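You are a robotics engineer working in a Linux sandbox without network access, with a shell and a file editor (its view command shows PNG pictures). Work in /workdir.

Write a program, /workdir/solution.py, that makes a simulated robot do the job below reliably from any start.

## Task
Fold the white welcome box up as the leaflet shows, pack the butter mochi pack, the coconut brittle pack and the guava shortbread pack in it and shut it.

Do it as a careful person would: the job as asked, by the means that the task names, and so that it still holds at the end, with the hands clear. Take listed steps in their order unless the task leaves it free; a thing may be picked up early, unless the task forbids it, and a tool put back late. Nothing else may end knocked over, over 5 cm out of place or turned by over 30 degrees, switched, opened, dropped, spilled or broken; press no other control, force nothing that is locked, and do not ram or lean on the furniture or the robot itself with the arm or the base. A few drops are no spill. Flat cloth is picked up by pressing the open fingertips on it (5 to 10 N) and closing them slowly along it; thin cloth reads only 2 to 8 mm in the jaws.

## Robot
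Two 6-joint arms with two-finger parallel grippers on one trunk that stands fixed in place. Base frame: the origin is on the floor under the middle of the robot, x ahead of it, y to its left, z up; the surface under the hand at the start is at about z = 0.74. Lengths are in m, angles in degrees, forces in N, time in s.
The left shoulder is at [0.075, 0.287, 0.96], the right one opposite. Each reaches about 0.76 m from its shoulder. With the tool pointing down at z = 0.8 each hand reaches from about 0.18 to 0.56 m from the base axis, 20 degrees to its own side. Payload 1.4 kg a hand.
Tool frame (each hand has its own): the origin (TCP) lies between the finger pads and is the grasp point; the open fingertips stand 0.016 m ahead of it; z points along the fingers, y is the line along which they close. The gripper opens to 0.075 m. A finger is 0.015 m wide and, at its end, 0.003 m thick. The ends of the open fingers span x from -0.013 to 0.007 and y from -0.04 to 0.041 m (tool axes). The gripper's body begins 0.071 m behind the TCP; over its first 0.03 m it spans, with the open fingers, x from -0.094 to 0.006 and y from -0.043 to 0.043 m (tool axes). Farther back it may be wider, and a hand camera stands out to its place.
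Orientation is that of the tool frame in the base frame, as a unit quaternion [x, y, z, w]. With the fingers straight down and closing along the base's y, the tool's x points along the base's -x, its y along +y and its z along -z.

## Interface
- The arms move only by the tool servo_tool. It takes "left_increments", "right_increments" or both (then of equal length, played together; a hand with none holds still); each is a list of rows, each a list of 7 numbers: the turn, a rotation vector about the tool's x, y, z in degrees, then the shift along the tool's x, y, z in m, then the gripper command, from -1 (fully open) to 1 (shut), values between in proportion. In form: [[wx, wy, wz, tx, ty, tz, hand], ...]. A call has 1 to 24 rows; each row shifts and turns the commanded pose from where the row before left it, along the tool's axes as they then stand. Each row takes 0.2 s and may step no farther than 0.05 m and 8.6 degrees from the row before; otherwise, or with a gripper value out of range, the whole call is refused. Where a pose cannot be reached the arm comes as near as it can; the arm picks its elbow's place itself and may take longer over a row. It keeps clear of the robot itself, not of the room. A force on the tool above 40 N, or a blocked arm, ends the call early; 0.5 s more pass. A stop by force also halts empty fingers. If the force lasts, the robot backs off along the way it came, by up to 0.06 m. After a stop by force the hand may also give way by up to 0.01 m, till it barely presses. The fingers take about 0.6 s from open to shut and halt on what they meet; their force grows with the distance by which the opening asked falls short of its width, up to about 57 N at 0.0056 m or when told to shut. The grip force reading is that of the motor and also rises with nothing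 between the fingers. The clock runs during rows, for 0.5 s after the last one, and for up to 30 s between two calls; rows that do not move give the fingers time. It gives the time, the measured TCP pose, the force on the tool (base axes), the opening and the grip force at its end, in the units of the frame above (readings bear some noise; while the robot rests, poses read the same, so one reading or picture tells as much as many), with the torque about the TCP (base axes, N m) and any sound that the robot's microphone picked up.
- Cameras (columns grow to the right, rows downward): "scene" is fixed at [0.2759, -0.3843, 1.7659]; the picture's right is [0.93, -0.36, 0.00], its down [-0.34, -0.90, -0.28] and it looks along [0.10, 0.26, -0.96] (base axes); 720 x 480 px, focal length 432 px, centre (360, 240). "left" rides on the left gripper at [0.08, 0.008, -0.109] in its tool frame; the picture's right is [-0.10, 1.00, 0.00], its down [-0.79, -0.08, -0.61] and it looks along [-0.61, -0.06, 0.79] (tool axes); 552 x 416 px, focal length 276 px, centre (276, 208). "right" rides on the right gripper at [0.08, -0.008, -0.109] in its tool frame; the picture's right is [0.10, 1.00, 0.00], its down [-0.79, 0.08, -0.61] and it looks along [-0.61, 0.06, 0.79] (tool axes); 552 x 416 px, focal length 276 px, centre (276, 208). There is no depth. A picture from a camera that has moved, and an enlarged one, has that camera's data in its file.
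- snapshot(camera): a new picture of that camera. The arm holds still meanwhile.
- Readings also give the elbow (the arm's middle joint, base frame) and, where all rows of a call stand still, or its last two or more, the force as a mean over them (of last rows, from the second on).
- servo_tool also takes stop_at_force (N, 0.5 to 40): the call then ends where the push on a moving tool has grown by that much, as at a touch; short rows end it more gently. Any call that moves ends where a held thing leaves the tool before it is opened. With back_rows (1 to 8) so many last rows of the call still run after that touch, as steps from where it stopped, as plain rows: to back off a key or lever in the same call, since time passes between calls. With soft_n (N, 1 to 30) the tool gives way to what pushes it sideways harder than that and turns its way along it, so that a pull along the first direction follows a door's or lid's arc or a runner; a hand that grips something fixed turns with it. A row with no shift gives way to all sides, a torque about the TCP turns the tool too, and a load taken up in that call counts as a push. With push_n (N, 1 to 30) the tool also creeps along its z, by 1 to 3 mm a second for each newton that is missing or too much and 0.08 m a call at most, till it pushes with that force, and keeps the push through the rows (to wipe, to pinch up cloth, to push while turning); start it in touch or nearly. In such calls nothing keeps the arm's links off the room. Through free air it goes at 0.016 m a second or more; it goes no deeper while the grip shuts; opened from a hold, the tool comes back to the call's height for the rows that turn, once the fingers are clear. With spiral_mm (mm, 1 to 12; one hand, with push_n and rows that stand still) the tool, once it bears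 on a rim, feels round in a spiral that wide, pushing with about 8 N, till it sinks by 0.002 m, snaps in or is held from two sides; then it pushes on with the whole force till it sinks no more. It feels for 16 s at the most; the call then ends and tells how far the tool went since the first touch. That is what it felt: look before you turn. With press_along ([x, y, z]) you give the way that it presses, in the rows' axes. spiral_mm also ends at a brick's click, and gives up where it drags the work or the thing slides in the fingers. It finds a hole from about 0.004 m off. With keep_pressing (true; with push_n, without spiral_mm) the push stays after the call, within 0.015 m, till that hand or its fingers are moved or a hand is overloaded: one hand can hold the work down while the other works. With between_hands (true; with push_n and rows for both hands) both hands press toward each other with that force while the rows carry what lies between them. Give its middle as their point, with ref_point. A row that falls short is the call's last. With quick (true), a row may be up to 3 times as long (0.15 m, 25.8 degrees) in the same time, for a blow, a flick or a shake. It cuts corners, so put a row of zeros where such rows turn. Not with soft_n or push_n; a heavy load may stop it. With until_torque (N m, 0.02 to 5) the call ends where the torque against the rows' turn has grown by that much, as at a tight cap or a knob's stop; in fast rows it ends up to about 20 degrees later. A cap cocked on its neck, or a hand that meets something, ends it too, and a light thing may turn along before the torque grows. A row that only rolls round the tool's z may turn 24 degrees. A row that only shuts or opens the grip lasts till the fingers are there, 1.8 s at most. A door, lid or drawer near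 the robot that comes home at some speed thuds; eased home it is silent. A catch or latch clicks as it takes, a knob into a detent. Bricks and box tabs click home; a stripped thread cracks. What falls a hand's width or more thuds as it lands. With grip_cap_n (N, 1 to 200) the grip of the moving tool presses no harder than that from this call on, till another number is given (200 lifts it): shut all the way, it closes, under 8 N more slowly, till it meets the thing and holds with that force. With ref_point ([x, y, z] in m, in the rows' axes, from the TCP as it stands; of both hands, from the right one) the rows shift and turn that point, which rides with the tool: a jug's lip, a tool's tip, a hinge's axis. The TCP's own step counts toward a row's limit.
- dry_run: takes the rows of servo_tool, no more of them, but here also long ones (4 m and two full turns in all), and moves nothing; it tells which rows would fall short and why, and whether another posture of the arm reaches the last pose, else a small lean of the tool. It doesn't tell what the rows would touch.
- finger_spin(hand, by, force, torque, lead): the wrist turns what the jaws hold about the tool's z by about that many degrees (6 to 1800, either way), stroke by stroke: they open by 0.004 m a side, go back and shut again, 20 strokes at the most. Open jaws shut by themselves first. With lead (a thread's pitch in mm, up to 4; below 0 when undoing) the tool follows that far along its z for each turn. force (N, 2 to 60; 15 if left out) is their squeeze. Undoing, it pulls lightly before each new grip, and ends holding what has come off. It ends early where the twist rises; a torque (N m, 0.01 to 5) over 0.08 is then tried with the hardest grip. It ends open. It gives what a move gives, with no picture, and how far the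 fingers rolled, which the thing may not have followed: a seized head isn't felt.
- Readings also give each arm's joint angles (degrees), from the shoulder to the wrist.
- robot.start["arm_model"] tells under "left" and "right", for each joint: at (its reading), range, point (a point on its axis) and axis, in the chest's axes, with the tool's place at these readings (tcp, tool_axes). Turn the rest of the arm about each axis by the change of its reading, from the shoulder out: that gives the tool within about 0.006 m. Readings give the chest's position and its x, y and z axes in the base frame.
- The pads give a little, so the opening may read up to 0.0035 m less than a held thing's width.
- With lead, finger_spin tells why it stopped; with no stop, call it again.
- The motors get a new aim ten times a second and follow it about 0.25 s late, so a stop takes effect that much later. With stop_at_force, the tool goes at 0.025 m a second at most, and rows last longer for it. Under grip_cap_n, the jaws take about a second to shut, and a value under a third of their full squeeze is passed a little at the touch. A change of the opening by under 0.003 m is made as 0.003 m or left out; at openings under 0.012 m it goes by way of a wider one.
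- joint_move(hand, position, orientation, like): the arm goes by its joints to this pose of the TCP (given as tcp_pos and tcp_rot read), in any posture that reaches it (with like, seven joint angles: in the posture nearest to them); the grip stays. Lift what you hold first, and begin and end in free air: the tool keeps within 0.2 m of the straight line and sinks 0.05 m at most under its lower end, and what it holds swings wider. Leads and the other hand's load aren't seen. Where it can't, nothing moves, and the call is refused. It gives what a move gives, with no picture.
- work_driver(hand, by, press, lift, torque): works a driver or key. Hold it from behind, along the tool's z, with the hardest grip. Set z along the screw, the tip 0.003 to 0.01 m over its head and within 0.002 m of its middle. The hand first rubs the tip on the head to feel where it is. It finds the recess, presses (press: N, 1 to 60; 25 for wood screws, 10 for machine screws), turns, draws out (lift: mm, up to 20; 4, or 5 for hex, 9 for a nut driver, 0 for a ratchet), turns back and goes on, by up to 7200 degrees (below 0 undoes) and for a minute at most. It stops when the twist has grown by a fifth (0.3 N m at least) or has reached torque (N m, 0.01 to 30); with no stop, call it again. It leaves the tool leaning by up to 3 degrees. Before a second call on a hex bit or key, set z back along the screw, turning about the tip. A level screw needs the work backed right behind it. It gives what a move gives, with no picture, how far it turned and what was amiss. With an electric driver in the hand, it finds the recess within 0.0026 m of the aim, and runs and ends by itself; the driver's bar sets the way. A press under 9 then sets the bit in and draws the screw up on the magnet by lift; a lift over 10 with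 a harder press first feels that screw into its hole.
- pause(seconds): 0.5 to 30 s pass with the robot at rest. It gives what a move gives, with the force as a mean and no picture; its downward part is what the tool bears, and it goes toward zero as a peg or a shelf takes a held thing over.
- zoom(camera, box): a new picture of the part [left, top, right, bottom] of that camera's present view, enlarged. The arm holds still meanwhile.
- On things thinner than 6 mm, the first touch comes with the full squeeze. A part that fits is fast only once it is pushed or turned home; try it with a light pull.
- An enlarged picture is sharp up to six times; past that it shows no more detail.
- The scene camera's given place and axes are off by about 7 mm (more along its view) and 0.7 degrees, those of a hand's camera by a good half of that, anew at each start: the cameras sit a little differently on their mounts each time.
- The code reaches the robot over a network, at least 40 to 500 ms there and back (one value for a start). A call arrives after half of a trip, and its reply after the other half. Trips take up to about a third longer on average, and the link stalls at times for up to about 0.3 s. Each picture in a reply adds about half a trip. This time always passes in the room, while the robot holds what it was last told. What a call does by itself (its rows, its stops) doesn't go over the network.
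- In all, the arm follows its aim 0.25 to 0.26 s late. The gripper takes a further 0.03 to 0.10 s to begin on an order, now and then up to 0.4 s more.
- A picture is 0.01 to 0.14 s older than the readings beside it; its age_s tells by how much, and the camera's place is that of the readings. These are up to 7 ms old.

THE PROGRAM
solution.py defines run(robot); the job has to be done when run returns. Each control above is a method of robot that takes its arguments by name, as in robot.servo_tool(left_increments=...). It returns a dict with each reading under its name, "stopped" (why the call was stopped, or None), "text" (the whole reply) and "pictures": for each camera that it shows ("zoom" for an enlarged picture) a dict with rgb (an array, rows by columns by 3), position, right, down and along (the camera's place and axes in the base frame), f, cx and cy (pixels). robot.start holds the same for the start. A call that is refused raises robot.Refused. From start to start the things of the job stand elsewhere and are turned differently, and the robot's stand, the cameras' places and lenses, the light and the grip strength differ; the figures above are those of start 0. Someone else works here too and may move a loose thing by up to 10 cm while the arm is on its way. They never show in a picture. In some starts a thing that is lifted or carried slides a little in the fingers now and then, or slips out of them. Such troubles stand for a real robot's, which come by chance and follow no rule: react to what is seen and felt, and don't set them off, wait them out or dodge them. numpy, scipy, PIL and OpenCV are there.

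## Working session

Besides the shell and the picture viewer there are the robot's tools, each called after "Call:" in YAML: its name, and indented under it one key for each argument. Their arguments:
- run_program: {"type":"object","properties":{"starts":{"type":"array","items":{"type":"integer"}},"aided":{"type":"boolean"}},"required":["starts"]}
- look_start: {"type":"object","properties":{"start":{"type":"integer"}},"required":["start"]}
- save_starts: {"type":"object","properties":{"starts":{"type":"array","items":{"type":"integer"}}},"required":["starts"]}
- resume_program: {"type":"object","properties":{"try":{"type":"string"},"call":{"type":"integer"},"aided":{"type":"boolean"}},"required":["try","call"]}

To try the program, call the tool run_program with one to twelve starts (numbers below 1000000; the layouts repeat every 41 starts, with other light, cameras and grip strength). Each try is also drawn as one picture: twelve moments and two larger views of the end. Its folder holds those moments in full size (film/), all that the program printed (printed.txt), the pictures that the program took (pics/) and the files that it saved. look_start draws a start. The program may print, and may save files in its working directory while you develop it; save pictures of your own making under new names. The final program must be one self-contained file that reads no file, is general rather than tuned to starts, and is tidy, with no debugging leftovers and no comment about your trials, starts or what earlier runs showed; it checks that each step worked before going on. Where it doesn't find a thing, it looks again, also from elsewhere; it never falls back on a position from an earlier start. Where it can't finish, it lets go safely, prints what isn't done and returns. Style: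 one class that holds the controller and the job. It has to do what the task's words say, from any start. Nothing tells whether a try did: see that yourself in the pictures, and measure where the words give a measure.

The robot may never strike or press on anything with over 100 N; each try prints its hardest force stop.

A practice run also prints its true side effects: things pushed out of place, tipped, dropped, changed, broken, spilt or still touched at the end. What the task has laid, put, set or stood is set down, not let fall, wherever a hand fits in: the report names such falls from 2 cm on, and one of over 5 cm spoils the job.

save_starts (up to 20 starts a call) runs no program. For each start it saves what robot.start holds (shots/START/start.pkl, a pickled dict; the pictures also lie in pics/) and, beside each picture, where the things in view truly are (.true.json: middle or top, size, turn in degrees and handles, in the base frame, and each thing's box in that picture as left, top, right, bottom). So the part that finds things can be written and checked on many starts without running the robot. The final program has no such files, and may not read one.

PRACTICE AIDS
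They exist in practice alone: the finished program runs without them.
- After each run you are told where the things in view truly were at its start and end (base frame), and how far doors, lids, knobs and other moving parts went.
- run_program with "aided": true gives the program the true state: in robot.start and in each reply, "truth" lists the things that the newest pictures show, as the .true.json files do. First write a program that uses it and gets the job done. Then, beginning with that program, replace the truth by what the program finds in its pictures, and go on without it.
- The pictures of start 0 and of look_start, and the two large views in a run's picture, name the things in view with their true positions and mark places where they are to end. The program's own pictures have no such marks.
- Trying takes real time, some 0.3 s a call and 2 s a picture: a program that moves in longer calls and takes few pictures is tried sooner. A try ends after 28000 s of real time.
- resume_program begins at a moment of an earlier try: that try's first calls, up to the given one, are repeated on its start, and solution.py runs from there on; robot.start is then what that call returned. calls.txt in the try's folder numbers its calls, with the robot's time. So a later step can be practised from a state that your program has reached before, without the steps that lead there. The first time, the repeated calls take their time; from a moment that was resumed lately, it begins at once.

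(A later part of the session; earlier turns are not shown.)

```bash
cd /workdir; cat solution.py; wc -l dev/*.py; ls runs | tail -20
```

```text
import sys; sys.path.insert(0,'/workdir/dev')
from box import *; from runner import *
class W(Dev,Box):
    def wing(s):
        y0=s.shape[1]*MM; k=int(abs(s.robot.start['chest position'][0])*1e4+s.robot.start['pictures']['left']['f']*10)
        for n,(name,x,dy) in enumerate((('right lid wing',max(0.445,s.inboard-0.01),1),('left lid wing',0.41,1),('lid flap',0.41,1),('right side',s.inboard,0),('left side',0.40,0))):
            s.row=min(np.clip(-0.08,y0+0.05,y0+0.12),y0+0.02) if dy else y0
            s.cap=(14,21)[(k+n)%2]; bias=-0.5
            for _ in range(3):
                s.slide(np.array([x,s.row]),13); print('\n#',short(name),'cap',s.cap,'bias %.1f'%bias,end=' ')
                lost=s.pinch(name,135,3,bias)
                if s.angle(name)>=9: break
                bias+=-1.3 if lost>30 else np.clip((lost-5)/8,-0.6,1)
            if name=='right lid wing':
                for _ in range(4):
                    if not 9<=s.angle(name)<90: break
                    s.slide(np.array([x,s.row]),25); print('\n#+',short(name),'cap',s.cap,end=' '); s.pinch(name,164,3,bias)
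    def steps(s): return [s.get_bearings,s.wing]
def run(robot): drive(W,robot)
    518 dev/arms.py
    383 dev/arms_v1.py
    430 dev/arms_v2.py
    450 dev/arms_v3.py
    472 dev/arms_v4.py
    474 dev/arms_v5.py
    477 dev/arms_v6.py
    483 dev/arms_v7.py
    506 dev/arms_v8.py
    513 dev/arms_v9.py
    805 dev/box.py
    348 dev/box_v1.py
    643 dev/box_v2.py
    661 dev/box_v3.py
    760 dev/box_v4.py
    768 dev/box_v5.py
    776 dev/box_v6.py
    778 dev/box_v7.py
    783 dev/box_v8.py
    784 dev/box_v9.py
     13 dev/build.py
     26 dev/dbg.py
     53 dev/exp_flat.py
     40 dev/exp_near.py
     19 dev/exp_near2.py
     48 dev/exp_slip.py
     25 dev/exp_views.py
     25 dev/exp_wing.py
    391 dev/eyes.py
     51 dev/fake.py
   1648 dev/final.py
   1648 dev/final_v1.py
    172 dev/fit.py
     21 dev/geo.py
    784 dev/job.py
    642 dev/job_v1.py
    784 dev/job_v2.py
     32 dev/kin.py
    171 dev/lib.py
     10 dev/mont.py
      6 dev/off.py
     20 dev/outline.py
     28 dev/reach.py
     14 dev/rect.py
    102 dev/runner.py
      9 dev/sheet.py
      6 dev/stub_main.py
     23 dev/t_cal.py
     20 dev/t_cal2.py
     27 dev/t_cal3.py
     22 dev/t_cal4.py
     14 dev/t_col.py
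     21 dev/t_conv.py
     30 dev/t_cover.py
     47 dev/t_design.py
     13 dev/t_desk.py
     14 dev/t_dry.py
      9 dev/t_ear.py
      7 dev/t_ear2.py
     17 dev/t_ease.py
      7 dev/t_edge.py
     16 dev/t_elbow.py
     21 dev/t_first.py
     15 dev/t_fit.py
     22 dev/t_flat.py
     10 dev/t_flat2.py
     24 dev/t_kin.py
     14 dev/t_lid.py
     27 dev/t_lint.py
      8 dev/t_look.py
     19 dev/t_loose.py
      7 dev/t_merit.py
     14 dev/t_ms.py
     19 dev/t_near.py
     16 dev/t_near2.py
     31 dev/t_outline.py
     14 dev/t_pack.py
     15 dev/t_packx.py
     13 dev/t_pk.py
     11 dev/t_raise.py
      9 dev/t_route.py
      9 dev/t_search.py
     10 dev/t_shelf.py
     15 dev/t_sweep.py
     24 dev/t_tips.py
     17 dev/t_wing35.py
     13 dev/top.py
     51 dev/vis.py
  19335 total
111_start36
111_start37
111_start38
111_start39
111_start40
112_start32
112_start35
112_start36
112_start39
112_start64
112_start69
112_start72
112_start73
112_start76
112_start77
112_start79
112_start80
113_start20
113_start32
113_start36
```

```bash
cd /workdir/dev; cat arms.py
```

```text
from eyes import *

# What may be amiss in an arm, as mean and spread: the joints' zeros (degrees), their sag (degrees per N m),
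# and the shift (mm) and turn (degrees) of its camera on the mount.
FLAW_MEAN = np.r_[np.zeros(6), 0, 0.05, 0.12, 0.2, 0.6, 0, np.zeros(6)]
FLAW_SPREAD = np.r_[[1.5] * 6, 0.01, 0.03, 0.06, 0.2, 0.3, 0.01, [3] * 3, [0.35] * 3]
STRETCHED = 26                   # with the elbow straighter than this, the force readings go wild
LEVEL = (0, 0)
TILTS = [LEVEL, (3, 0), (1.5, 2.6), (-1.5, 2.6), (-3, 0), (-1.5, -2.6), (1.5, -2.6)]   # of a camera not yet calibrated
FLAT = np.r_[10, 10, 4, [0.01] * len(CREASES)]


class Arms:
    def __init__(self, robot):
        self.robot = robot
        self.reading = robot.start
        chest = np.array(robot.start["chest position"])
        self.arms, self.flaws, self.mounts = {}, {}, {}
        for hand in HANDS:
            model = robot.start["arm_model"][hand]
            axes = np.array(model["axis"])[JOINTS]
            self.arms[hand] = dict(
                at=np.radians(np.array(model["at"])[JOINTS]),
                range=np.radians(np.array(model["range"])[JOINTS]),
                point=np.array(model["point"])[JOINTS] + chest,
                axis=axes / np.linalg.norm(axes, axis=1)[:, None],
                tcp=np.array(model["tcp"]) + chest,
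                rot=Rotation.from_matrix(np.array(model["tool_axes"]).T).as_matrix())
            self.flaws[hand] = FLAW_MEAN.copy()
            view, (p, rot) = make_view(robot.start["pictures"][hand], True), self.read(hand)
            self.mounts[hand] = rot.T @ (view["eye"] - p / MM), rot.T @ view["rot"]
        self.sent = {hand: self.read(hand) for hand in HANDS}
        self.command = {hand: self.pose(hand) for hand in HANDS}
        self.opening = {hand: 75.0 for hand in HANDS}
        self.shape = np.r_[450.0, -150.0, 180.0, np.zeros(len(CREASES))]
        self.heard = ""
        self.depth = 0.605
        self.inboard = 0.42
        self.places = {}
        self.row = 0.0
        self.holder = None

    # ---------------------------------------------------------------- the arms

    def read(self, hand):
        return (np.array(self.reading[hand + "_tcp_pos"]),
                Rotation.from_quat(self.reading[hand + "_tcp_rot"]).as_matrix())

    def pose(self, hand):
        """Where the tool truly is."""
        (p, rot), (shift, twist) = self.read(hand), self.error(hand, self.joints(hand))
        return p + shift, twist @ rot

    def joints(self, hand):
        return np.radians(np.array(self.reading[hand + "_joint angles"])[JOINTS])

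    def width(self, hand):
        return self.reading[hand + "_grip_width"] / MM

    def force(self, hand):
        return np.array(self.reading[hand + "_force"])

    def shoulder(self, hand):
        return self.arms[hand]["point"][0] * [1, 1, 0]

    def forward(self, hand, q):
        """Place and orientation of the tool, and a point on each joint's axis with that axis."""
        arm = self.arms[hand]
        rot, shift, points, axes = np.eye(3), np.zeros(3), [], []
        for point, axis, angle in zip(arm["point"], arm["axis"], q - arm["at"]):
            points.append(rot @ point + shift)
            axes.append(rot @ axis)
            rot = rot @ cv2.Rodrigues(axis * angle)[0]
            shift = points[-1] - rot @ point
        return rot @ arm["tcp"] + shift, rot @ arm["rot"], np.array(points), np.array(axes)

    def error(self, hand, q, flaws=None):
        """The shift and the turn from where the tool is read to where it is, at these joint angles."""
        flaws = self.flaws[hand] if flaws is None else flaws
        p, rot, points, axes = self.forward(hand, q)
        masses = [(1, 1.0, (points[1] + points[2]) / 2), (2, 1.3, 0.7 * points[2] + 0.3 * points[3]),
                  (3, 0.4, points[3]), (4, 0.4, points[4]), (5, 0.8, p - 0.1 * rot[:, 2])]
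        torque = sum(9.8 * mass * np.sum(np.cross(UP, at - points) * axes, 1) * (np.arange(6) <= joint)
                     for joint, mass, at in masses)
        true, true_rot, _, _ = self.forward(hand, q + np.radians(flaws[:6] + flaws[6:12] * torque))
        return true - p, true_rot @ rot.T

    def inverse(self, hand, p, rot, q=None):
        """Joint angles for a pose, and how far inside their ranges they are (below 0: out of reach)."""
        arm = self.arms[hand]
        low, high = arm["range"].T
        offset = np.radians(self.flaws[hand][:6])
        if q is None:
            out = p - 0.2 * rot[:, 2] - self.shoulder(hand)
            q = np.r_[np.arctan2(out[1], out[0]), np.radians([30, 100, 60, 90, 0])]
            q[0] *= np.sign(arm["axis"][0, 2])
            _, now_rot, _, axes = self.forward(hand, q)
            twist = now_rot.T @ rot
            q[5] = np.arctan2(twist[1, 0] - twist[0, 1], twist[0, 0] + twist[1, 1]) * (axes[5] @ now_rot[:, 2])
        for _ in range(30):
            now, now_rot, points, axes = self.forward(hand, q + offset)
            error = np.r_[p - now, 0.2 * np.radians(spin_of(rot @ now_rot.T))]
            if np.linalg.norm(error) < 1e-4:
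                spare = np.degrees(np.minimum(q - low, high - q).min())
                return q, min(spare, np.degrees(q[2]) - STRETCHED, (self.depth - points[4, 0]) / MM / 2)
            jacobian = np.vstack([np.cross(axes, now - points).T, 0.2 * axes.T])
            step = jacobian.T @ np.linalg.solve(jacobian @ jacobian.T + 1e-4 * np.eye(6), error)
            q = np.clip(q + step * min(1, 0.4 / np.abs(step).max()), low, high)
        return q, -STRETCHED - np.linalg.norm(error) / MM

    def room(self, hand, poses):
        """The least margin of the joints along these poses, in degrees."""
        q, least = None, 180
        for pose in poses:
            q, margin = self.inverse(hand, pose[0], pose[1], q)
            least = min(least, margin)
        return least

    def within_reach(self, hand, p, rot, seed=None):
        """The place nearest to p, toward the shoulder, that the tool can take, with its joint angles."""
        back = unit((self.shoulder(hand) - p) * [1, 1, 0])
        for nearer in np.arange(0, 0.12, 0.012):
            q, margin = self.inverse(hand, p + back * nearer, rot, seed)
            if margin > 3:
                return p + back * nearer, q
        return p, self.inverse(hand, p, rot, seed)[0]

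    def eased(self, hand, tip, rot, margin=8, most=64):
        """This orientation, pointed away from the shoulder as far as the arm needs to bring the fingertips there."""
        axis, best = np.cross(tip - self.shoulder(hand), UP), (-np.inf, rot)
        for more in range(0, most, 4):
            tilted = turn(axis, more) @ rot
            spare = self.inverse(hand, tip - tilted[:, 2] * TIP, tilted)[1]
            if spare > best[0]:
                best = spare + 1, tilted
            if spare > margin:
                break
        return best[1]

    def bearing(self, hand, p, rot, force, at=None):
        """The command that makes the soft arm push with this force while the tool is at (p, rot)."""
        q, _ = self.inverse(hand, p, rot, self.joints(hand))
        now, now_rot, points, axes = self.forward(hand, q)
        at = p + rot[:, 2] * TIP if at is None else at
        torque = np.cross(axes, at + now - p - points) @ force
        bent, bent_rot, _, _ = self.forward(hand, q + torque * (1 / STIFFNESS + np.radians(self.flaws[hand][6:12])))
        return p + bent - now, bent_rot @ now_rot.T @ rot

    def rows(self, hand, way, step, sweep, count):
        """The rows that take the tool through these true poses, each with the opening to have on the way there."""
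        p0, rot0 = self.sent[hand]
        q, rows = self.joints(hand), []
        for p, rot, *opening in way:
            self.command[hand] = p, rot
            if opening:
                self.opening[hand] = float(np.clip(opening[0], 0, 75))
            q, _ = self.inverse(hand, p, rot, q)
            shift, twist = self.error(hand, q)
            p, rot = p - shift, twist.T @ rot
            angles = spin_of(rot0.T @ rot)
            n = int(max(count, np.ceil(np.linalg.norm(p - p0) / step), np.ceil(np.linalg.norm(angles) / sweep)))
            for i in range(n):
                here = rot0 @ spin(angles * i / n)
                rows.append([float(v) for v in (*angles / n, *here.T @ (p - p0) / n, 1 - self.opening[hand] / 37.5)])
            p0, rot0 = p, rot
        self.sent[hand] = p0, rot0
        return rows

    def move(self, hand, way, step=0.03, sweep=7.0, count=1, **options):
        """Runs a hand through a list of (place, orientation[, opening]); False if it fell short."""
        rows = self.rows(hand, way, step, sweep, count)
        for first in range(0, len(rows), 24):
            self.reading = self.robot.servo_tool(**{hand + "_increments": rows[first:first + 24]}, **options)
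            self.heard += "".join(line for line in self.reading["text"].splitlines() if "heard" in line)
            if self.reading["stopped"] or hand + " hand out of reach" in self.reading["text"]:
                self.regain(hand)
                return False
        return True

    def tare(self, hand):
        """Reckons further rows from where the hand now rests, so that its droop drops out of them."""
        self.sent[hand], self.command[hand] = self.read(hand), self.pose(hand)

    def regain(self, stopped):
        """A call that ends early leaves the hands commanded to where they are: one that held the box presses again."""
        for hand in HANDS:
            if hand == stopped or self.force(hand)[2] < 14:
                self.tare(hand)
                if hand == self.holder != stopped:
                    self.bear_down(hand)

    def bear_down(self, hand):
        """Holds the box down with a hand that touches it."""
        self.holder = None
        p, rot = self.pose(hand)[0], self.command[hand][1]
        self.move(hand, [self.bearing(hand, p + UP * 2 * MM, rot, -23 * UP)], count=3)
        self.holder = hand

    def shift(self, hand, by, **options):
        p, rot = self.command[hand]
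        return self.move(hand, [(p + by, rot)], **options)

    def jaws(self, hand, opening, **options):
        return self.move(hand, [(*self.command[hand], opening)], **options)

    def wait(self, seconds):
        self.reading = self.robot.pause(seconds=seconds)

    def follow(self, hand, way, tries=1, limit=14, sink=3, most=np.inf):
        """Goes through the poses one by one and makes up for the soft arm's lag; False if it is borne up too hard."""
        lag = self.command[hand][0] - self.pose(hand)[0]
        for p, rot, *opening in way:
            for _ in range(tries):
                lag = np.clip(lag / MM, [-limit, -limit, -sink], [limit, limit, 12]) * MM
                for _ in range(3):
                    self.move(hand, [(p + lag, rot, *opening)], step=0.012)
                    if "left the tool" not in self.reading["text"]:
                        break
                miss = p - self.pose(hand)[0]
                lag += 0.9 * miss
                if np.linalg.norm(miss) < 1.5 * MM:
                    break
            self.trace(None, miss, hand)
            if self.force(hand)[2] > most:
                return False
        return True

    def raised(self, hand, p, rot, height):
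        """The pose over this one with the fingertips at that height or more, and its joint angles."""
        tip = p + rot[:, 2] * TIP
        tip[2] = max(tip[2], height)
        rot = self.eased(hand, tip, rot, 7, 32)
        p, q = self.within_reach(hand, tip - rot[:, 2] * TIP, rot)
        return p, rot, q

    def travel(self, hand, p, rot, opening, height=0.845):
        """Goes up to a free height, across with the wrist turning the way it can, and down to the pose."""
        for _ in range(3):
            p0, rot0 = self.pose(hand)
            self.sent[hand] = self.sent[hand] if np.linalg.norm(self.command[hand][0] - p0) < 0.03 else self.read(hand)
            start, start_rot, q0 = self.raised(hand, p0, rot0, height)
            end, end_rot, q1 = self.raised(hand, p, rot, height)
            n = int(max(1, np.ceil(np.degrees(np.abs(q1 - q0).max()) / 12)))
            way = [(start, start_rot)]
            for s in np.arange(1, n) / n:
                between = self.raised(hand, start + s * (end - start), self.forward(hand, q0 + s * (q1 - q0))[1], 0)
                way.append((*between[:2], opening))
            way.append((end, end_rot, opening))
            shares = np.minimum(np.array([26, 14, 6, 0]) * MM / (np.linalg.norm(end - p) + 1e-6), 1)
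            way += [(p + s * (end - p), rot @ spin(s * spin_of(rot.T @ end_rot))) for s in shares]
            if self.move(hand, way, step=0.035, sweep=8, grip_cap_n=200):
                self.tare(hand)
                return True
        return False

    def touch(self, hand, depth=28, step=1.2):
        """Lowers the hand till it bears on something, harder than the joints' friction reads on the way down."""
        borne = np.clip(self.force(hand)[2] + 6, 8, 18)
        felt = [self.force(hand)[2]]  # dev
        for _ in range(int(depth / step)):
            self.shift(hand, -UP * step * MM)
            felt.append(self.force(hand)[2])  # dev
            if self.force(hand)[2] > borne:
                self.note("T" + ",".join("%.0f" % f for f in felt))
                return
        self.note("T" + ",".join("%.0f" % f for f in felt))
        raise RuntimeError("the %s hand found nothing under it" % hand)

    def lift(self, hand, by=60):
        """Takes the load off a pressing hand where it stands, then raises it."""
        p, rot = self.pose(hand)
        self.holder = None if hand == self.holder else self.holder
        top, _ = self.within_reach(hand, p + UP * by * MM, rot, self.joints(hand))
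        self.move(hand, [(p + UP * 2 * MM, rot), (p + UP * 8 * MM, rot), (top, rot)], count=2)

    def park(self, hand, height=0.845):
        side = 1 if hand == "left" else -1
        self.travel(hand, np.array([0.25, side * 0.42, 0.97]), frame(-UP, np.array([-1.0, -side * 0.5, 0])), 75, height)

    # ---------------------------------------------------------------- the box's frame

    def axes(self):
        return turn(UP, self.shape[2])

    def at(self, x, y, z=0.0):
        """A point of the box's frame (mm) in the base frame."""
        return UP * TABLE + (np.r_[self.shape[:2], 0] + self.axes() @ [x, y, z]) * MM

    def along(self, x, y, z=0.0):
        return self.axes() @ unit([x, y, z])

    def angle(self, name):
        return self.shape[2 + PANELS.index(name)]

    def bent(self, angles):
        """The present shape with these creases at other angles."""
        shape = self.shape.copy()
        for name, angle in angles.items():
            shape[2 + PANELS.index(name)] = angle
        return shape

    def panel(self, name, angle=None):
        """A panel's crease point and its unit vectors: to the free edge, along the crease, out of its inner face."""
        _, point, outward, _ = CREASES[name]
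        rot, shift = (part[PANELS.index(name)] for part in layout(self.bent({} if angle is None else {name: angle})))
        out = rot @ [*outward, 0]
        return (rot @ [*point, CARD / 2] + shift) * MM, out, np.cross(out, rot[:, 2]), rot[:, 2]

    # ---------------------------------------------------------------- seeing

    def camera(self, hand, tool, q, flaws):
        """Place (mm) and axes of a hand's camera, and the true TCP, from the tool's pose as it is read."""
        shift, twist = self.error(hand, q, flaws)
        p, rot = (tool[0] + shift) / MM, twist @ tool[1]
        eye, axes = self.mounts[hand]
        return dict(eye=p + rot @ (eye + flaws[12:15]), rot=rot @ spin(flaws[15:]) @ axes, pivot=p)

    def view(self, hand):
        view = make_view(self.robot.snapshot(camera=hand)["pictures"][hand], True)
        eye, axes = self.mounts[hand]
        rot = view["rot"] @ axes.T
        view.update(hand=hand, tool=((view["eye"] - rot @ eye) * MM, rot), q=self.joints(hand),
                    spread=[0.3, 0.3, 1.2, 0.3, 0.3, 0.2])
        return {**view, **self.camera(hand, view["tool"], view["q"], self.flaws[hand])}

    def overview(self, middle, size):
        """The scene camera's enlarged view of the table around this point, this far to each side."""
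        whole = make_view(self.robot.start["pictures"]["scene"], False)
        corners = pixels(whole, np.array([middle / MM + [x * size[0], y * size[1], 0] for x in (-1, 1) for y in (-1, 1)]))
        frame_size = np.array(whole["blind"].shape[::-1])
        half = frame_size * min(0.5, np.max(np.ptp(corners, axis=0) / frame_size) / 2)
        centre = np.clip((corners.max(0) + corners.min(0)) / 2, half, frame_size - half)
        reply = self.robot.zoom(camera="scene", box=[int(v) for v in (*centre - half, *centre + half)])
        view = make_view(reply["pictures"]["zoom"], False)
        return {**view, "pivot": view["eye"], "spread": [0.1, 0.1, 8, 0.01, 0.01, 0.01]}

    def locate(self, view, tries, spread, panels=None, enough=0.62):
        """The shape that fits a view best, the view put right, and the share of the box's rims that it bears out.

        Each try is a tilt of the camera and a search (reach, swing, gap); they end once the share is enough."""
        best = -np.inf, self.shape.copy(), view, 0
        for tilt, *area in tries:
            tilted = displaced(view, np.r_[0, 0, 0, tilt, 0])
            for shape in search(tilted, self.shape, *area, panels) if area else [self.shape]:
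                shape, seen, _ = refine(tilted, shape, spread, panels=panels)
                good, total = agreement(seen, shape, panels)
                if good - 0.4 * total > best[0]:
                    best = good - 0.4 * total, shape, seen, good / (total + 8)
            if best[3] > enough:
                break
        return best[1:]

    def find_blank(self):
        """Place and turn of the flat box, from the scene camera or else from the right hand's."""
        area = (160, 240), 54, 8
        view = self.overview(np.array([0.45, -0.2, TABLE]), (280, 480))
        shape, _, share = self.locate(view, [(LEVEL, *area)], FLAT)
        self.note("blank", shape[:3], share)
        for y in (-0.2, -0.33, -0.07):
            if share < 0.66:
                self.hover("right", np.array([0.32, y, 1.0]), frame(-UP, np.array([-1.0, 0, 0])), 75)
                view = {**self.view("right"), "spread": [0.3, 0.3, 8, 2.5, 2.5, 0.3]}
                shape, _, share = self.locate(view, [(tilt, *area) for tilt in TILTS], FLAT, enough=0.8)
                self.note("blank", shape[:3], share)
                self.park("right")
        if share < 0.66:
            raise RuntimeError("the flat box is not to be seen")
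        return shape[:3]

    def get_bearings(self):
        """Finds the flat box and calibrates the arms on it; anew if it was moved meanwhile."""
        for hand in HANDS:
            self.park(hand)
        place = self.find_blank()
        for _ in range(3):
            self.shape[:3] = before = place
            self.depth = max(0.605, place[0] * MM + 0.12)
            self.inboard = np.clip(place[0] * MM + 0.03, 0.42, 0.49)
            done = self.calibrate()
            place = self.find_blank()
            if done and np.linalg.norm(place - before) < 10:
                return
        raise RuntimeError("the hands' cameras cannot make out the box")

    def fit(self, view, loose):
        """The box's shape in a view, the view put right and the share of rims borne out, leaving out loose creases."""
        creases, panels = np.where(self.shape[3:] > 5, 2.5, 1), ~carried(loose)
        if self.holder:
            found = self.locate(view, [(LEVEL,)], np.r_[2, 2, 0.7, creases], panels)
            if found[2] > 0.5:
                return found
        return self.locate(view, [(LEVEL,), (LEVEL, 30, 10, 5), (LEVEL, 128, 36, 8)], np.r_[10, 10, 4, creases], panels)

    def glance(self, hand, *loose, least=0.58):
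        """Takes the box's shape from the hand's picture if that shows it plainly, and gives the picture."""
        shape, seen, share = self.fit(self.view(hand), loose)
        if share > least:
            self.shape = shape
            return seen

    def look(self, hand, *loose):
        """Finds the box in the hand's picture, if need be from higher up and from other sides."""
        seen, side = self.glance(hand, *loose), 1 if hand == "right" else -1
        height = max(0.94, self.pose(hand)[0][2] - TIP)
        for x, y, roll, least in ((0, 100, 0, 0.55), (60, 100, 50, 0.5), (0, 100 if self.holder else 0, -40, 0.45)):
            if not seen:
                rot = frame(-UP, turn(UP, side * roll) @ [-1, 0, 0])
                self.hover(hand, self.at(x, side * y), rot, self.opening[hand], height)
                seen = self.glance(hand, *loose, least=least)
        if not seen:
            raise RuntimeError("the box is not to be made out")
        return seen

    def measure(self, hand, spots, ranges, height=215, lean=0):
        """Looks down from over these spots (x, y, roll) and finds the angles of creases, each within its range.

        One view alone is misled by a panel that it sees square on or edge-on."""
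        sights, index = [], [2 + PANELS.index(name) for name in ranges]
        for x, y, roll in spots:
            rot = turn(self.along(1, 0), lean) @ frame(-UP, self.along(cos(roll), sin(roll)))
            self.hover(hand, self.at(x, y, height), rot, 75, TABLE + (105 if height < 250 else 250) * MM)
            sights.append((self.look(hand, *ranges), self.shape.copy()))

        def merit(angles):
            merits = []
            for seen, shape in sights:
                shape[index] = angles
                good, total = agreement(seen, shape, carried(ranges))
                merits.append((good - 0.4 * total) * min(1, 0.2 + max(breadth(seen, shape, name) for name in ranges) / 14))
            return sum(merits)

        self.shape[index] = max(itertools.product(*(range(*limits) for limits in ranges.values())), key=merit)

    def hover(self, hand, p, rot, opening, height=0.845):
        self.travel(hand, *self.raised(hand, p, rot, height)[:2], opening, height)

    def approach(self, hand, target, opening, height=0.845):
        """Goes over the pose that target() gives, looks at the box from there, and goes down to where it then is."""
        for _ in range(0 if self.holder else 4):
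            p, rot = target()[:2]
            self.hover(hand, p, rot, opening, height)
            self.look(hand)
            if np.linalg.norm(target()[0] - p) < 20 * MM:
                break
        p, rot = target()[:2]
        heights = [up * MM for up in (55, 45, 30, 15, 0) if not up or self.room(hand, [(p + UP * up * MM, rot)]) > 4]
        self.travel(hand, p + UP * heights[0], rot, opening, height)
        self.follow(hand, [(p + UP * up, rot) for up in heights[1:]])

    def calibrate(self):
        """Looks at the flat blank with both hands from several postures, and finds what is amiss in the arms."""
        sights, tips = [], {}
        self.flaws = {hand: FLAW_MEAN.copy() for hand in HANDS}
        stations = {"right": [(40, 0, 110, 0, 0, 90), (0, -40, 60, 0, 0, 45), (60, -40, 170, -35, -20, 45),
                              (120, 200, 110, -35, 0, 45), (120, 40, 60, 0, 25, -45), (0, -40, 60, 20, 0, -45),
                              (60, -60, 110, -30, -15, -90), (120, 160, 60, -15, 25, -90)],
                    "left": [(60, -60, 110, 10, 10, 0), (120, -20, 110, -15, -15, 0), (170, -60, 60, 45, 25, 45),
                             (0, -40, 60, 45, -20, 45), (-40, -80, 60, -15, 25, 45), (170, -200, 170, -20, 25, 0),
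                             (0, -200, 110, 45, 0, -90), (120, -40, 150, -15, 25, -90)]}
        for hand, spots in stations.items():
            lights = []
            for x, y, z, lean, pitch, roll in spots:
                upright = frame(-UP, turn(UP, roll) @ [-1, 0, 0])
                rot = self.eased(hand, self.at(x, y, z), spin([-lean, -pitch, 0]) @ upright)
                if self.inverse(hand, self.at(x, y, z), rot)[1] < 3:
                    continue
                self.travel(hand, self.at(x, y, z) - rot[:, 2] * TIP, rot, 75)
                view = self.view(hand)
                lights.append(view["light"])
                view["spread"] = [0.3, 0.3, 8, 2.5, 2.5, 0.3]
                shape, seen, _ = self.locate(view, [(tilt, 54, 9, 6) for tilt in TILTS], FLAT, enough=0.8)
                shape, seen, information = refine({**seen, "spread": [8, 8, 8, 3, 3, 3]}, shape, FLAT * 1e-4)
                good, total = agreement(seen, shape)
                self.note(hand, "%.2f %.2f %d" % (0, good / max(total, 1), total), shape[:3] - self.shape[:3])
                if good > 0.8 * total > 50:
                    scatter = np.linalg.inv(information[-6:, -6:]) + np.diag([0.5] * 3 + [0.1] * 3) ** 2
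                    sights.append((seen, shape, np.linalg.inv(np.linalg.cholesky(scatter))))
                    tips[hand] = {**view, "light": np.percentile(lights, 70, axis=0)}
                    self.adjust(sights, tips if len(lights) > 2 else {})
            self.park(hand)
            if sum(seen["hand"] == hand for seen, _, _ in sights) < 3:
                return False
        return True

    def adjust(self, sights, tips):
        """Fits the arms' flaws and the blank's pose to where the cameras saw themselves and the fingertips."""
        corners = np.array([[5.5, -39.5, TIP / MM], [5.5, 39.5, TIP / MM]])

        def tip_pixels(hand, flaws):
            eye, axes = self.mounts[hand]
            return pixels({**tips[hand], "eye": eye + flaws[12:15], "rot": spin(flaws[15:]) @ axes}, corners)

        seen_tips = {hand: [fingertip(tips[hand]["light"], near) for near in tip_pixels(hand, FLAW_MEAN)] for hand in tips}

        def misfits(x):
            flaws = dict(zip(HANDS, x[3:].reshape(2, -1)))
            parts = [(x[:3] - self.shape[:3]) / [30, 30, 3]] + [(f - FLAW_MEAN) / FLAW_SPREAD for f in flaws.values()]
            parts += [np.ravel(tip_pixels(hand, flaws[hand]) - seen_tips[hand]) for hand in tips]
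            for seen, shape, whiten in sights:
                camera = self.camera(seen["hand"], seen["tool"], seen["q"], flaws[seen["hand"]])
                rot = turn(UP, shape[2] - x[2])
                eye = rot @ (camera["eye"] - [*x[:2], 0]) + [*shape[:2], 0]
                twist = rot @ camera["rot"] @ seen["rot"].T
                parts.append(whiten @ np.r_[eye + twist @ (seen["pivot"] - seen["eye"]) - seen["pivot"], spin_of(twist)])
            return np.concatenate(parts)

        fit = least_squares(misfits, np.r_[self.shape[:3], np.ravel([self.flaws[hand] for hand in HANDS])],
                            loss="soft_l1", f_scale=2, max_nfev=12)
        self.shape[:3] = fit.x[:3]
        self.flaws = dict(zip(HANDS, fit.x[3:].reshape(2, -1)))
        self.command = {hand: self.pose(hand) for hand in HANDS}
        self.fitted = fit

    def note(self, *words):
        pass

    def trace(self, name, miss, hand="right"):
        pass
```

```bash
cd /workdir/dev; sed -n 1,420p box.py
```

```text
from arms import *


def finger_points():
    """Points on the two shut fingers, in the tool's axes, from the middle of their tips."""
    back = np.arange(0, 0.07, 0.002)
    return np.array([(x, side * (0.003 + 0.21 * b), -b) for b in back
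                     for x in (0.007, -0.008 - 0.7 * b) for side in (-1, 1)])


def gripper_points(opening):
    """Points on the gripper and its camera (mm), in the tool's axes, from the middle of the fingertips."""
    fingers = [(x, side * (opening / 2 + 3 + 0.21 * b), -b) for b in range(0, 90, 3)
               for x in np.linspace(7, -10 - 0.9 * b, 5) for side in (-1, 1)]
    return np.array(fingers + [(x, y, -112) for x in range(40, 101, 5) for y in (-22, 22)])


def pack_pose(place, grip, up=0.0):
    """The tool's pose for a pack at this place; the grip is its pitch, its lean and its shift along the pack."""
    pitch, lean, shift = grip
    axes = turn(UP, place[2])
    rot = axes @ spin([lean, 0, 0]) @ spin([0, pitch, 0]) @ frame(-UP, np.array([1.0, 0, 0]))
    height = max(7, 3 + 30 * abs(sin(lean))) + 7 * abs(sin(pitch)) + up
    return (np.r_[place[:2], height] + axes @ [shift, 0, 0]) * MM + UP * TABLE - rot[:, 2] * TIP, rot


def vantages(name):
    """Two spots from which a crease's angle shows well: over it, and well inside it."""
    _, (_, y), (across, along), _ = CREASES[name]
    if across:
        return [(across * x, min(y + 85, 250), 90) for x in (95, -38)]
    return [(0, y - along * inside, 0) for inside in (15, 130)]


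class Box(Arms):
    def pinch(self, name, over, dwell, bias):
        """Pins a panel's parent with one finger and works the panel up with the other.

        A low panel is taken by its free edge and rocked up; one that stands is folded over and held there.
        On a flat one both fingers must touch down, one on the card and one on the desk: the bias tilts the hand.
        Gives how much nearer to the crease than it was set down the pinning finger came as the jaws closed."""
        hand = "right"
        _, point, outward, depth = CREASES[name]
        angle = self.angle(name)
        flat, low = angle < 9, angle < 45
        inset = 19 if flat else min(66 - depth * max(cos(angle - 8), 0), depth + 8)
        opening = min(75, depth + 28) if flat else 75
        level = bias - np.degrees(CARD / opening) if flat else 0
        slid = lost = 0.0

        def pose(lean, width, pitch, side, up=0.0):
            inward = -self.along(*outward)
            axis = np.cross(UP, inward)
            rot = turn(axis, lean) @ turn(inward, pitch) @ frame(-UP, side * axis)
            middle = self.at(*point, CARD + up) + (inward * (inset + slid) - turn(axis, lean) @ inward * width / 2) * MM
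            return middle - rot @ [0.007 if side * pitch < 0 else -0.008 if pitch else 0, 0, TIP], rot

        def scope(grip):
            """A grip's merit, and the steepest lean that the arm reaches with it."""
            q, spare = self.inverse(hand, *pose(level, opening, *grip, 15))
            for lean in range(38 if flat else 44, 19, -3):
                if self.inverse(hand, *pose(lean, depth, *grip), q)[1] > 6:
                    break
            return lean - abs(grip[0]) * (0.8 if flat else 0.2) + 5 * min(spare, 4) + spare / 50, lean, grip

        pitches = (0, 8, -8, 16, -16) if flat else (0, 12, -12, 24, -24)
        _, steepest, grip = max(map(scope, itertools.product(pitches, (1, -1))))
        self.approach(hand, lambda: pose(level, opening, *grip, 4), opening)
        self.touch(hand)
        load, inward = 25, -self.along(*outward)
        pivot = self.at(*point, CARD) + inward * inset * MM
        borne = self.bearing(hand, *pose(level, opening, *grip), -self.force(hand)[2] * UP, pivot)
        up = (self.command[hand][0] - borne[0])[2] / MM
        self.note(name, grip, "ease %d up %.1f" % (steepest, up))

        def pressed(lean, width, shove=0.0, short=0.0):
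            """The tool leant about its pinned finger, with the jaws told to close this much past the width."""
            push = shove * inward - load * UP
            return (*self.bearing(hand, *pose(lean, width, *grip, up), push, pivot + inward * slid * MM), width - short)

        def press(*step, gain=0.15, **options):
            """Makes a step and trims the load; gives the pinned fingertip's place along the inward line."""
            nonlocal up
            self.move(hand, [pressed(*step)], **options)
            up = np.clip(up - gain * (load - self.force(hand)[2]), -10, 14)
            self.trace(name, step[0])
            return self.pose(hand)[0] @ inward / MM + self.width(hand) / 2

        for count in (4, 1):
            first = press(level, opening, gain=0.3, count=count, grip_cap_n=200)
        if low:
            lean = level
            for _ in range(10):
                before = self.width(hand)
                last = press(lean, before - 2, 0, 8, count=2, grip_cap_n=14)
                if before - self.width(hand) < 1:
                    if before < depth + inset + 2.5 or not flat:
                        break
                    lean += 0.8
            pinned, leans = self.width(hand) - depth * cos(angle), np.linspace(0, steepest - level, 9)[1:]
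            slid, lost = last - first, inset - pinned
            self.note("slid %.0f lost %.0f" % (slid, lost))
            rises = np.minimum(depth * sin(angle) + pinned * sin(leans), depth)
            widths = pinned * cos(leans) + np.sqrt(depth ** 2 - rises ** 2) - leans / 9
            shorts = np.minimum(8, widths - pinned * sin(over) / sin(over - leans))
            way = [pressed(level + lean, width, 5, short) for lean, width, short in zip(leans, widths, shorts)]
            if pinned > -10 and self.move(hand, way[:1], sweep=4.5):
                self.move(hand, way[1:], sweep=4.5, grip_cap_n=self.cap)
                lean = steepest
        else:
            for bend in np.linspace(30, over, 8):
                x, z = 0.75 * depth * cos(bend) + inset, 0.75 * depth * sin(bend) - CARD
                x = max(x, 9)
                lean = np.clip(np.degrees(np.arctan2(z, x)), 0, steepest)
                press(lean, x / cos(lean), np.interp(bend, (50, 110, 150, 175), (0, 9, 9, 5)), count=2, grip_cap_n=30)
        self.wait(4 if low else dwell)
        self.trace(name, 99)
        load = 16
        self.move(hand, [pressed(lean, width, 2) for width in np.linspace(self.width(hand), 75, 11)[1:]], grip_cap_n=200)
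        self.lift(hand, 20)
        self.measure(hand, vantages(name), {name: (max(int(angle) - 12, -2), int(0.66 * over) + 8, 2)})
        print()
        return lost

    cap = 20

    def crease(self, name, x, over, dwell, rest):
        """With the box at this x, folds a panel up from the desk and bends it over, so that it stays standing.

        A pinning finger that slides bears too little of the load; jaws that close on nothing were tilted too far."""
        bias = -0.5
        for _ in range(20):
            flat = self.angle(name) < 9
            self.station(x, 12 if flat else 25)
            lost = self.pinch(name, over, dwell, bias)
            if self.angle(name) > rest:
                return
            rest -= self.angle(name) > rest - 5
            bias += flat * (-1.3 if lost > 30 else np.clip((lost - 5) / 8, -0.6, 1))
        raise RuntimeError("the %s would not fold up" % name)

    def station(self, x, within=10):
        """Brings the box to this x in its row, square to the robot as soon as it has a wall to be moved by."""
        centre = np.array([x, self.row])
        if self.angle("right side") > 55:
            self.carry(centre, 180, within)
        else:
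            self.slide(centre, max(within, 13))

    def slide(self, centre, within):
        """Slides the flat blank over the table with two fingertips pressed on its base."""
        hand = "right"
        for _ in range(3):
            if np.linalg.norm(centre - self.shape[:2] * MM) < within * MM:
                return
            self.approach(hand, lambda: (self.at(25, 0, 8) + UP * TIP, frame(-UP, self.along(1, 0))), 75)
            self.touch(hand)
            p, rot = self.pose(hand)
            way = np.r_[centre - self.shape[:2] * MM, 0]
            length = np.linalg.norm(way) / MM
            twist = np.clip(wrap(180 - self.shape[2]), -0.3 * length, 0.3 * length)
            self.move(hand, [self.bearing(hand, p, rot, -20 * UP)])
            self.move(hand, [self.bearing(hand, p + way * s, turn(UP, twist * s) @ rot, 12 * unit(way) - 20 * UP)
                             for s in np.linspace(0, 1.1, 7)], count=2)
            self.trace("right side", 0)
            self.shape[:3] += *(self.pose(hand)[0] - p)[:2] / MM, twist / 2
            self.lift(hand, 80)
            self.look(hand)

    def carry(self, centre, yaw, within):
        """Moves the box over the table by the side wall that faces the robot."""
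        hand = "right"

        def poses(side):
            way, twist = np.r_[centre - self.shape[:2] * MM, 0], wrap(yaw - self.shape[2])
            p, middle = self.at(88.5, 0, 18) + UP * TIP, self.at(0, 0)
            return [(middle + way * s + turn(UP, twist * s) @ (p - middle),
                     turn(UP, twist * s) @ frame(-UP, self.along(0, side))) for s in np.linspace(0, 1, 6)]

        for _ in range(3):
            if np.linalg.norm(centre / MM - self.shape[:2]) < within and abs(wrap(yaw - self.shape[2])) < within / 2:
                return
            side = max((1, -1), key=lambda side: self.room(hand, poses(side)))
            self.approach(hand, lambda: (poses(side)[0][0] + self.along(1, 0) * 6 * MM, poses(side)[0][1]), 40)
            self.move(hand, [(*poses(side)[0], 0)], count=6, grip_cap_n=25)
            if self.width(hand) > 1:
                self.move(hand, poses(side), step=0.012, sweep=4)
                self.follow(hand, poses(side)[-1:], tries=3, sink=0)
                self.shape[:3] = *centre / MM, yaw
            self.jaws(hand, 30, count=2, grip_cap_n=200)
            self.lift(hand, 50)
            self.measure(hand, vantages("right side")[1:], {"right side": (50, 104, 2)})

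    def apart(self, hand, poses, least):
        """An orientation, leaning away from the other hand, with which all of poses(orientation) are in reach."""
        side = 1 if hand == "right" else -1
        away = unit((poses(np.eye(3))[0][0] - self.shoulder(hand)) * [1, 1, 0])
        best = -np.inf, None
        for more in range(0, 56, 4):
            rot = frame(self.along(0, side) * -np.tan(np.radians(least)) + away * np.tan(np.radians(more)) - UP,
                        self.along(1, 0))
            way = poses(rot)
            spare = self.room(hand, [(way[0][0] + UP * 45 * MM, way[0][1])] + way)
            if spare > best[0]:
                best = spare + 1, rot
            if spare > 8:
                break
        return best[1]

    def hold(self, hand, x, y):
        """Pins the base to the table with the shut fingers."""
        def pose(rot):
            return self.at(x, y, CARD + 5) - rot[:, 2] * TIP, rot

        rot = self.apart(hand, lambda rot: [pose(rot)], 18)
        self.approach(hand, lambda: pose(rot), 0)
        self.touch(hand)
        self.bear_down(hand)
        self.trace("right side", 0, hand)

    def withdraw(self, hand):
        """Takes a hand up and out of the other one's way."""
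        if self.pose(hand)[0][2] < 0.86:
            self.lift(hand, 70)
        p = self.at(40, 230 if hand == "right" else -320, 200)
        self.hover(hand, p, frame(-UP, self.along(1, 0)), self.opening[hand])

    def bend_over(self, name, over, lower):
        """Pushes a standing side over and down with the shut right fingers, so that it springs back to square."""
        hand, first, depth = "right", min(self.angle(name) - 8, 80), CREASES[name][3]

        def pose(angle, rot, clear=0.0):
            hinge, out, _, normal = self.panel(name, angle)
            radius, points = depth - np.interp(angle, (70, 135), (18, 12 + lower)), finger_points() @ rot.T
            points = points[points @ out < (depth + 1 - radius) * MM + max(0, np.min(points @ out))]
            tip = hinge + (self.along(0, 1) * 50 + out * radius - normal * (CARD / 2 + clear)) * MM
            return tip - normal * np.max(points @ normal) - rot[:, 2] * TIP, rot

        angles = np.linspace(first, 135, 6)[1:]
        rot = self.apart(hand, lambda rot: [pose(first, rot, 7)] + [pose(a, rot) for a in angles], 10)
        self.approach(hand, lambda: pose(first, rot, 7), 0)
        self.follow(hand, [pose(a, rot) for a in angles])
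        lead = 0.0
        for angle, push in np.linspace((135, 6), (over, 22), 8)[1:]:
            _, out, _, normal = self.panel(name, angle)
            p, lateral = pose(angle, rot)[0], min(push + 2, 18)
            self.move(hand, [self.bearing(hand, p + out * lead, rot, normal * [lateral, lateral, push])], count=2)
            lead = np.clip(lead + 0.5 * (p - self.pose(hand)[0]) @ out, -8 * MM, 8 * MM)
            self.trace(name, angle)
            self.note("%.0f" % (lead / MM))
        self.wait(4)
        self.move(hand, [pose(a, rot, 4) for a in (135, 110, 92)], count=2)
        self.lift(hand)
        front, back = (ear for ear in CREASES if CREASES[ear][0] == name)
        self.measure(hand, vantages(name), {name: (64, 108, 2), back: (-60, 10, 4)})
        self.shape = self.bent({front: self.angle(back)})
        print()

    def fold_ear(self, name, hand, dwell):
        """Sweeps an ear in and far past square with the shut fingers, while the other hand holds the base.

        The fingers push low and rise as they go, or the ear's corner would dig into the card below."""
        wall, (side, end), _, length = CREASES[name]
        sign = np.sign(side)

        def pose(angle, clear=0.0):
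            height = np.interp(angle, (-5, 70, 150), (9, 25, 11))
            radius = np.interp(angle, (30, 90), (length - 10, 38))
            hinge = self.at(sign * (88 + 45 * cos(self.angle(wall)) * (1 if clear else 0.4)), end, height)
            fold = turn(UP, sign * np.sign(end) * angle)
            out, normal = fold @ self.along(0, end), fold @ self.along(-sign, 0)
            rot = turn(self.along(1, 0), -12 * np.sign(end)) @ frame(-UP, self.along(1, 0))
            if sign > 0:
                rot = rot @ turn(UP, -np.sign(end) * np.interp(angle, (30, 150), (-45, 0)))
            else:
                rot = turn(self.along(0, 1), np.interp(angle, (70, 125), (0, 25))) @ rot
            tip = hinge + out * radius * MM
            for _ in range(3):
                rot = self.eased(hand, tip, rot, 7)
                points = finger_points() @ rot.T
                points = points[points[:, 2] < (48 - height if clear else 42 - height) * MM]
                tip = (hinge + out * (radius * MM - np.mean(points @ out))
                       - normal * ((CARD / 2 + clear) * MM + np.max(points @ normal)))
            return tip - rot[:, 2] * TIP, rot

        first = min(self.angle(name) - 5, 80)
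        angles = np.r_[np.arange(first + 20, 152, 24), 160, 160]
        self.approach(hand, lambda: pose(first, 9), 0)
        self.note("pitch", *["%.0f" % np.degrees(np.arcsin(pose(a)[1][:, 2] @ self.along(-1, 0))) for a in angles[:5]])
        if self.follow(hand, [pose(a) for a in angles], most=12):
            self.wait(dwell)
            self.move(hand, [pose(a, 4) for a in (120, 85)])
        self.lift(hand, 50)
        self.measure(hand, [(np.clip(side, -20, 65), 1.7 * end, 0)], {name: (-60, 112, 2)})
        print()

    def front_pose(self, u, z, lean, width, pitch):
        """The left tool with its inner fingertip u inside the front crease and z over the table."""
        rot = turn(self.along(0, 1), pitch) @ turn(self.along(1, 0), lean) @ frame(-UP, self.along(1, 0))
        inner = np.sign(rot[:, 1] @ self.along(0, 1)) * rot[:, 1]
        return self.at(0, u - 91.5, z) - inner * width / 2 * MM - rot[:, 2] * TIP, rot, width

    def front_way(self, rows):
        """The left tool's poses for rows of front_pose, pitched outward as far as the arm needs to reach them."""
        for pitch in range(0, 44, 4):
            way = [self.front_pose(*row, pitch) for row in rows]
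            if self.room("left", way) > 7:
                break
        return way

    def wall_grip(self, y, out=0.0):
        """The right tool's pose for gripping the side wall that faces the robot."""
        p = self.at(88.5 + out, y, 18) + UP * TIP
        return p, max((frame(-UP, self.along(0, side)) for side in (1, -1)), key=lambda rot: self.room("right", [(p, rot)]))

    def fold_sides(self):
        self.survey(PACKS)
        rows = [row for row in self.shape[1] - np.arange(0, 41, 10) if row == self.shape[1] or row > -250]
        self.row = max(rows, key=lambda row: min(6, *(self.gap([x, row, 180]) for x in (400, self.inboard / MM)))) * MM
        self.note("row", self.row)
        self.crease("right side", self.inboard, 135, 4, 62)
        self.crease("left side", 0.40, 135, 4, 62)

    def square_sides(self):
        """Bends both sides far over, while the left hand holds the base, so that they stand square."""
        self.station(np.interp(self.row, (-0.26, -0.19), (0.385, 0.415)))
        for name, x in (("right side", 0), ("left side", 42)):
            self.withdraw("right")
            if self.holder:
                self.lift("left")
            self.hold("left", x, -40)
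            over, lower = 157, 0
            for _ in range(4):
                self.bend_over(name, over, lower)
                if self.angle(name) > 89:
                    break
                slipped = self.angle(name) < 81
                over, lower = min(over + 5 * (not slipped), 166), min(lower + 5 * slipped, 10)
            if self.angle(name) < 82:
                raise RuntimeError("the %s would not stand square" % name)

    def fold_ears(self):
        for end, pusher, dwell, rest in (("back", "right", 3, 83), ("front", "left", 0.5, 76)):
            if end == "front":
                self.withdraw("left")
                self.hold("right", 0, 40)
            for name in ("right %s ear" % end, "left %s ear" % end):
                for _ in range(4):
                    self.fold_ear(name, pusher, dwell)
                    if self.angle(name) > rest:
                        break
                else:
                    raise RuntimeError("the %s would not fold in" % name)
        self.withdraw("right")
        self.shape = self.bent({side: min(self.angle(side), 87) for side in ("right side", "left side")})

    def reach_under(self):
        """Tips the tray back by its near wall and slips the left fingers under the inner wall's free end."""
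        rows = [(-116, 30, 53, 0), (-92, 29, 53, 0), (-70, 29, 53, 0), (-69, 46, 46, 0), (-58, 60, 38, 0), (-38, 72, 33, 0),
                (-20, 76, 30, 0), (-60, 62, 38, 0), (-110, 55, 40, 0)]
        self.station(np.interp(self.row, (-0.26, -0.19), (0.385, 0.415)), 35)
        self.hover("left", *self.front_way(rows)[0])
        self.look("left")
        way = self.front_way(rows)
        self.approach("right", lambda: self.wall_grip(0, 2), 45)
        p, rot = self.wall_grip(0)
        self.move("right", [(p, rot, 0)], count=6, grip_cap_n=30)
        hinge, tilt = self.at(0, 91.5), turn(self.along(1, 0), -13)
        self.move("right", [(hinge + tilt @ (p - hinge) + UP * 3 * MM, tilt @ rot)], count=5)
        self.state()
        self.travel("left", *way[0])
        self.follow("left", way[1:3])
        self.move("right", [(p, rot)], count=5)
        self.follow("left", way[3:7])
        self.wait(4)
        self.move("left", way[7:])
        self.jaws("right", 40, count=2, grip_cap_n=200)
        self.lift("right")
        self.measure("left", [(0, -170, 0)], {"front wall": (0, 70, 2)})

    def roll(self, rows):
        """Takes the inner wall over the ears along these rows, clamps it to the front wall and draws it down."""
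        hand = "left"
        rows = rows + [(21, 34, 17, 45), (18, 23, 10, 37), (16, 13, 4, 32), (15, 6, 2, 30), (15, 18, 2, 30)]
        self.withdraw(hand)
        self.hold("right", 0, 45)
        self.hover(hand, *self.front_way(rows)[0])
        self.glance(hand, "front wall")
        *way, high = self.front_way(rows)
        self.approach(hand, lambda: way[0], way[0][2])
        self.follow(hand, way[1:-5])
        self.follow(hand, way[-5:], limit=0)
        self.jaws(hand, 4, count=7)
        self.trace("wall top", 0, hand)
        for _ in range(3):
            if "click" not in self.heard:
                self.draw_down(*high[:2])
        self.jaws(hand, 30, count=3, grip_cap_n=200)
        self.lift(hand)
        self.withdraw(hand)
        self.lift("right")
        self.shape = self.bent({"front wall": 90, "wall top": 85, "inner wall": 92, "right side": 90, "left side": 90,
                                "right front ear": 90, "left front ear": 90})

    def draw_down(self, p, rot):
        """Bears down on the clamped walls and eases the grip till the fingers slip and drag the inner one along."""
        hand = "left"
        self.jaws(hand, 16, count=3, grip_cap_n=200)
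        self.move(hand, [(p, rot, 16), (p, rot, 0)], count=4)
        self.trace("wall top", 101, hand)
        for cap in [22] * 8 + [18] * 3 + [15, 15, 12, 12, 9, 9, 6, 6]:
            self.shift(hand, -UP * 2.5 * MM * (self.force(hand)[2] < 21), grip_cap_n=cap)
            self.trace("wall top", cap, hand)
            if "click" in self.heard or self.pose(hand)[0][2] < p[2] - 11 * MM:
                break
        self.move(hand, [(self.pose(hand)[0] - UP * 2 * MM, rot)])

    def seat(self):
        """Presses the wall top down, so that the tabs go right home."""
        hand = "right"
```

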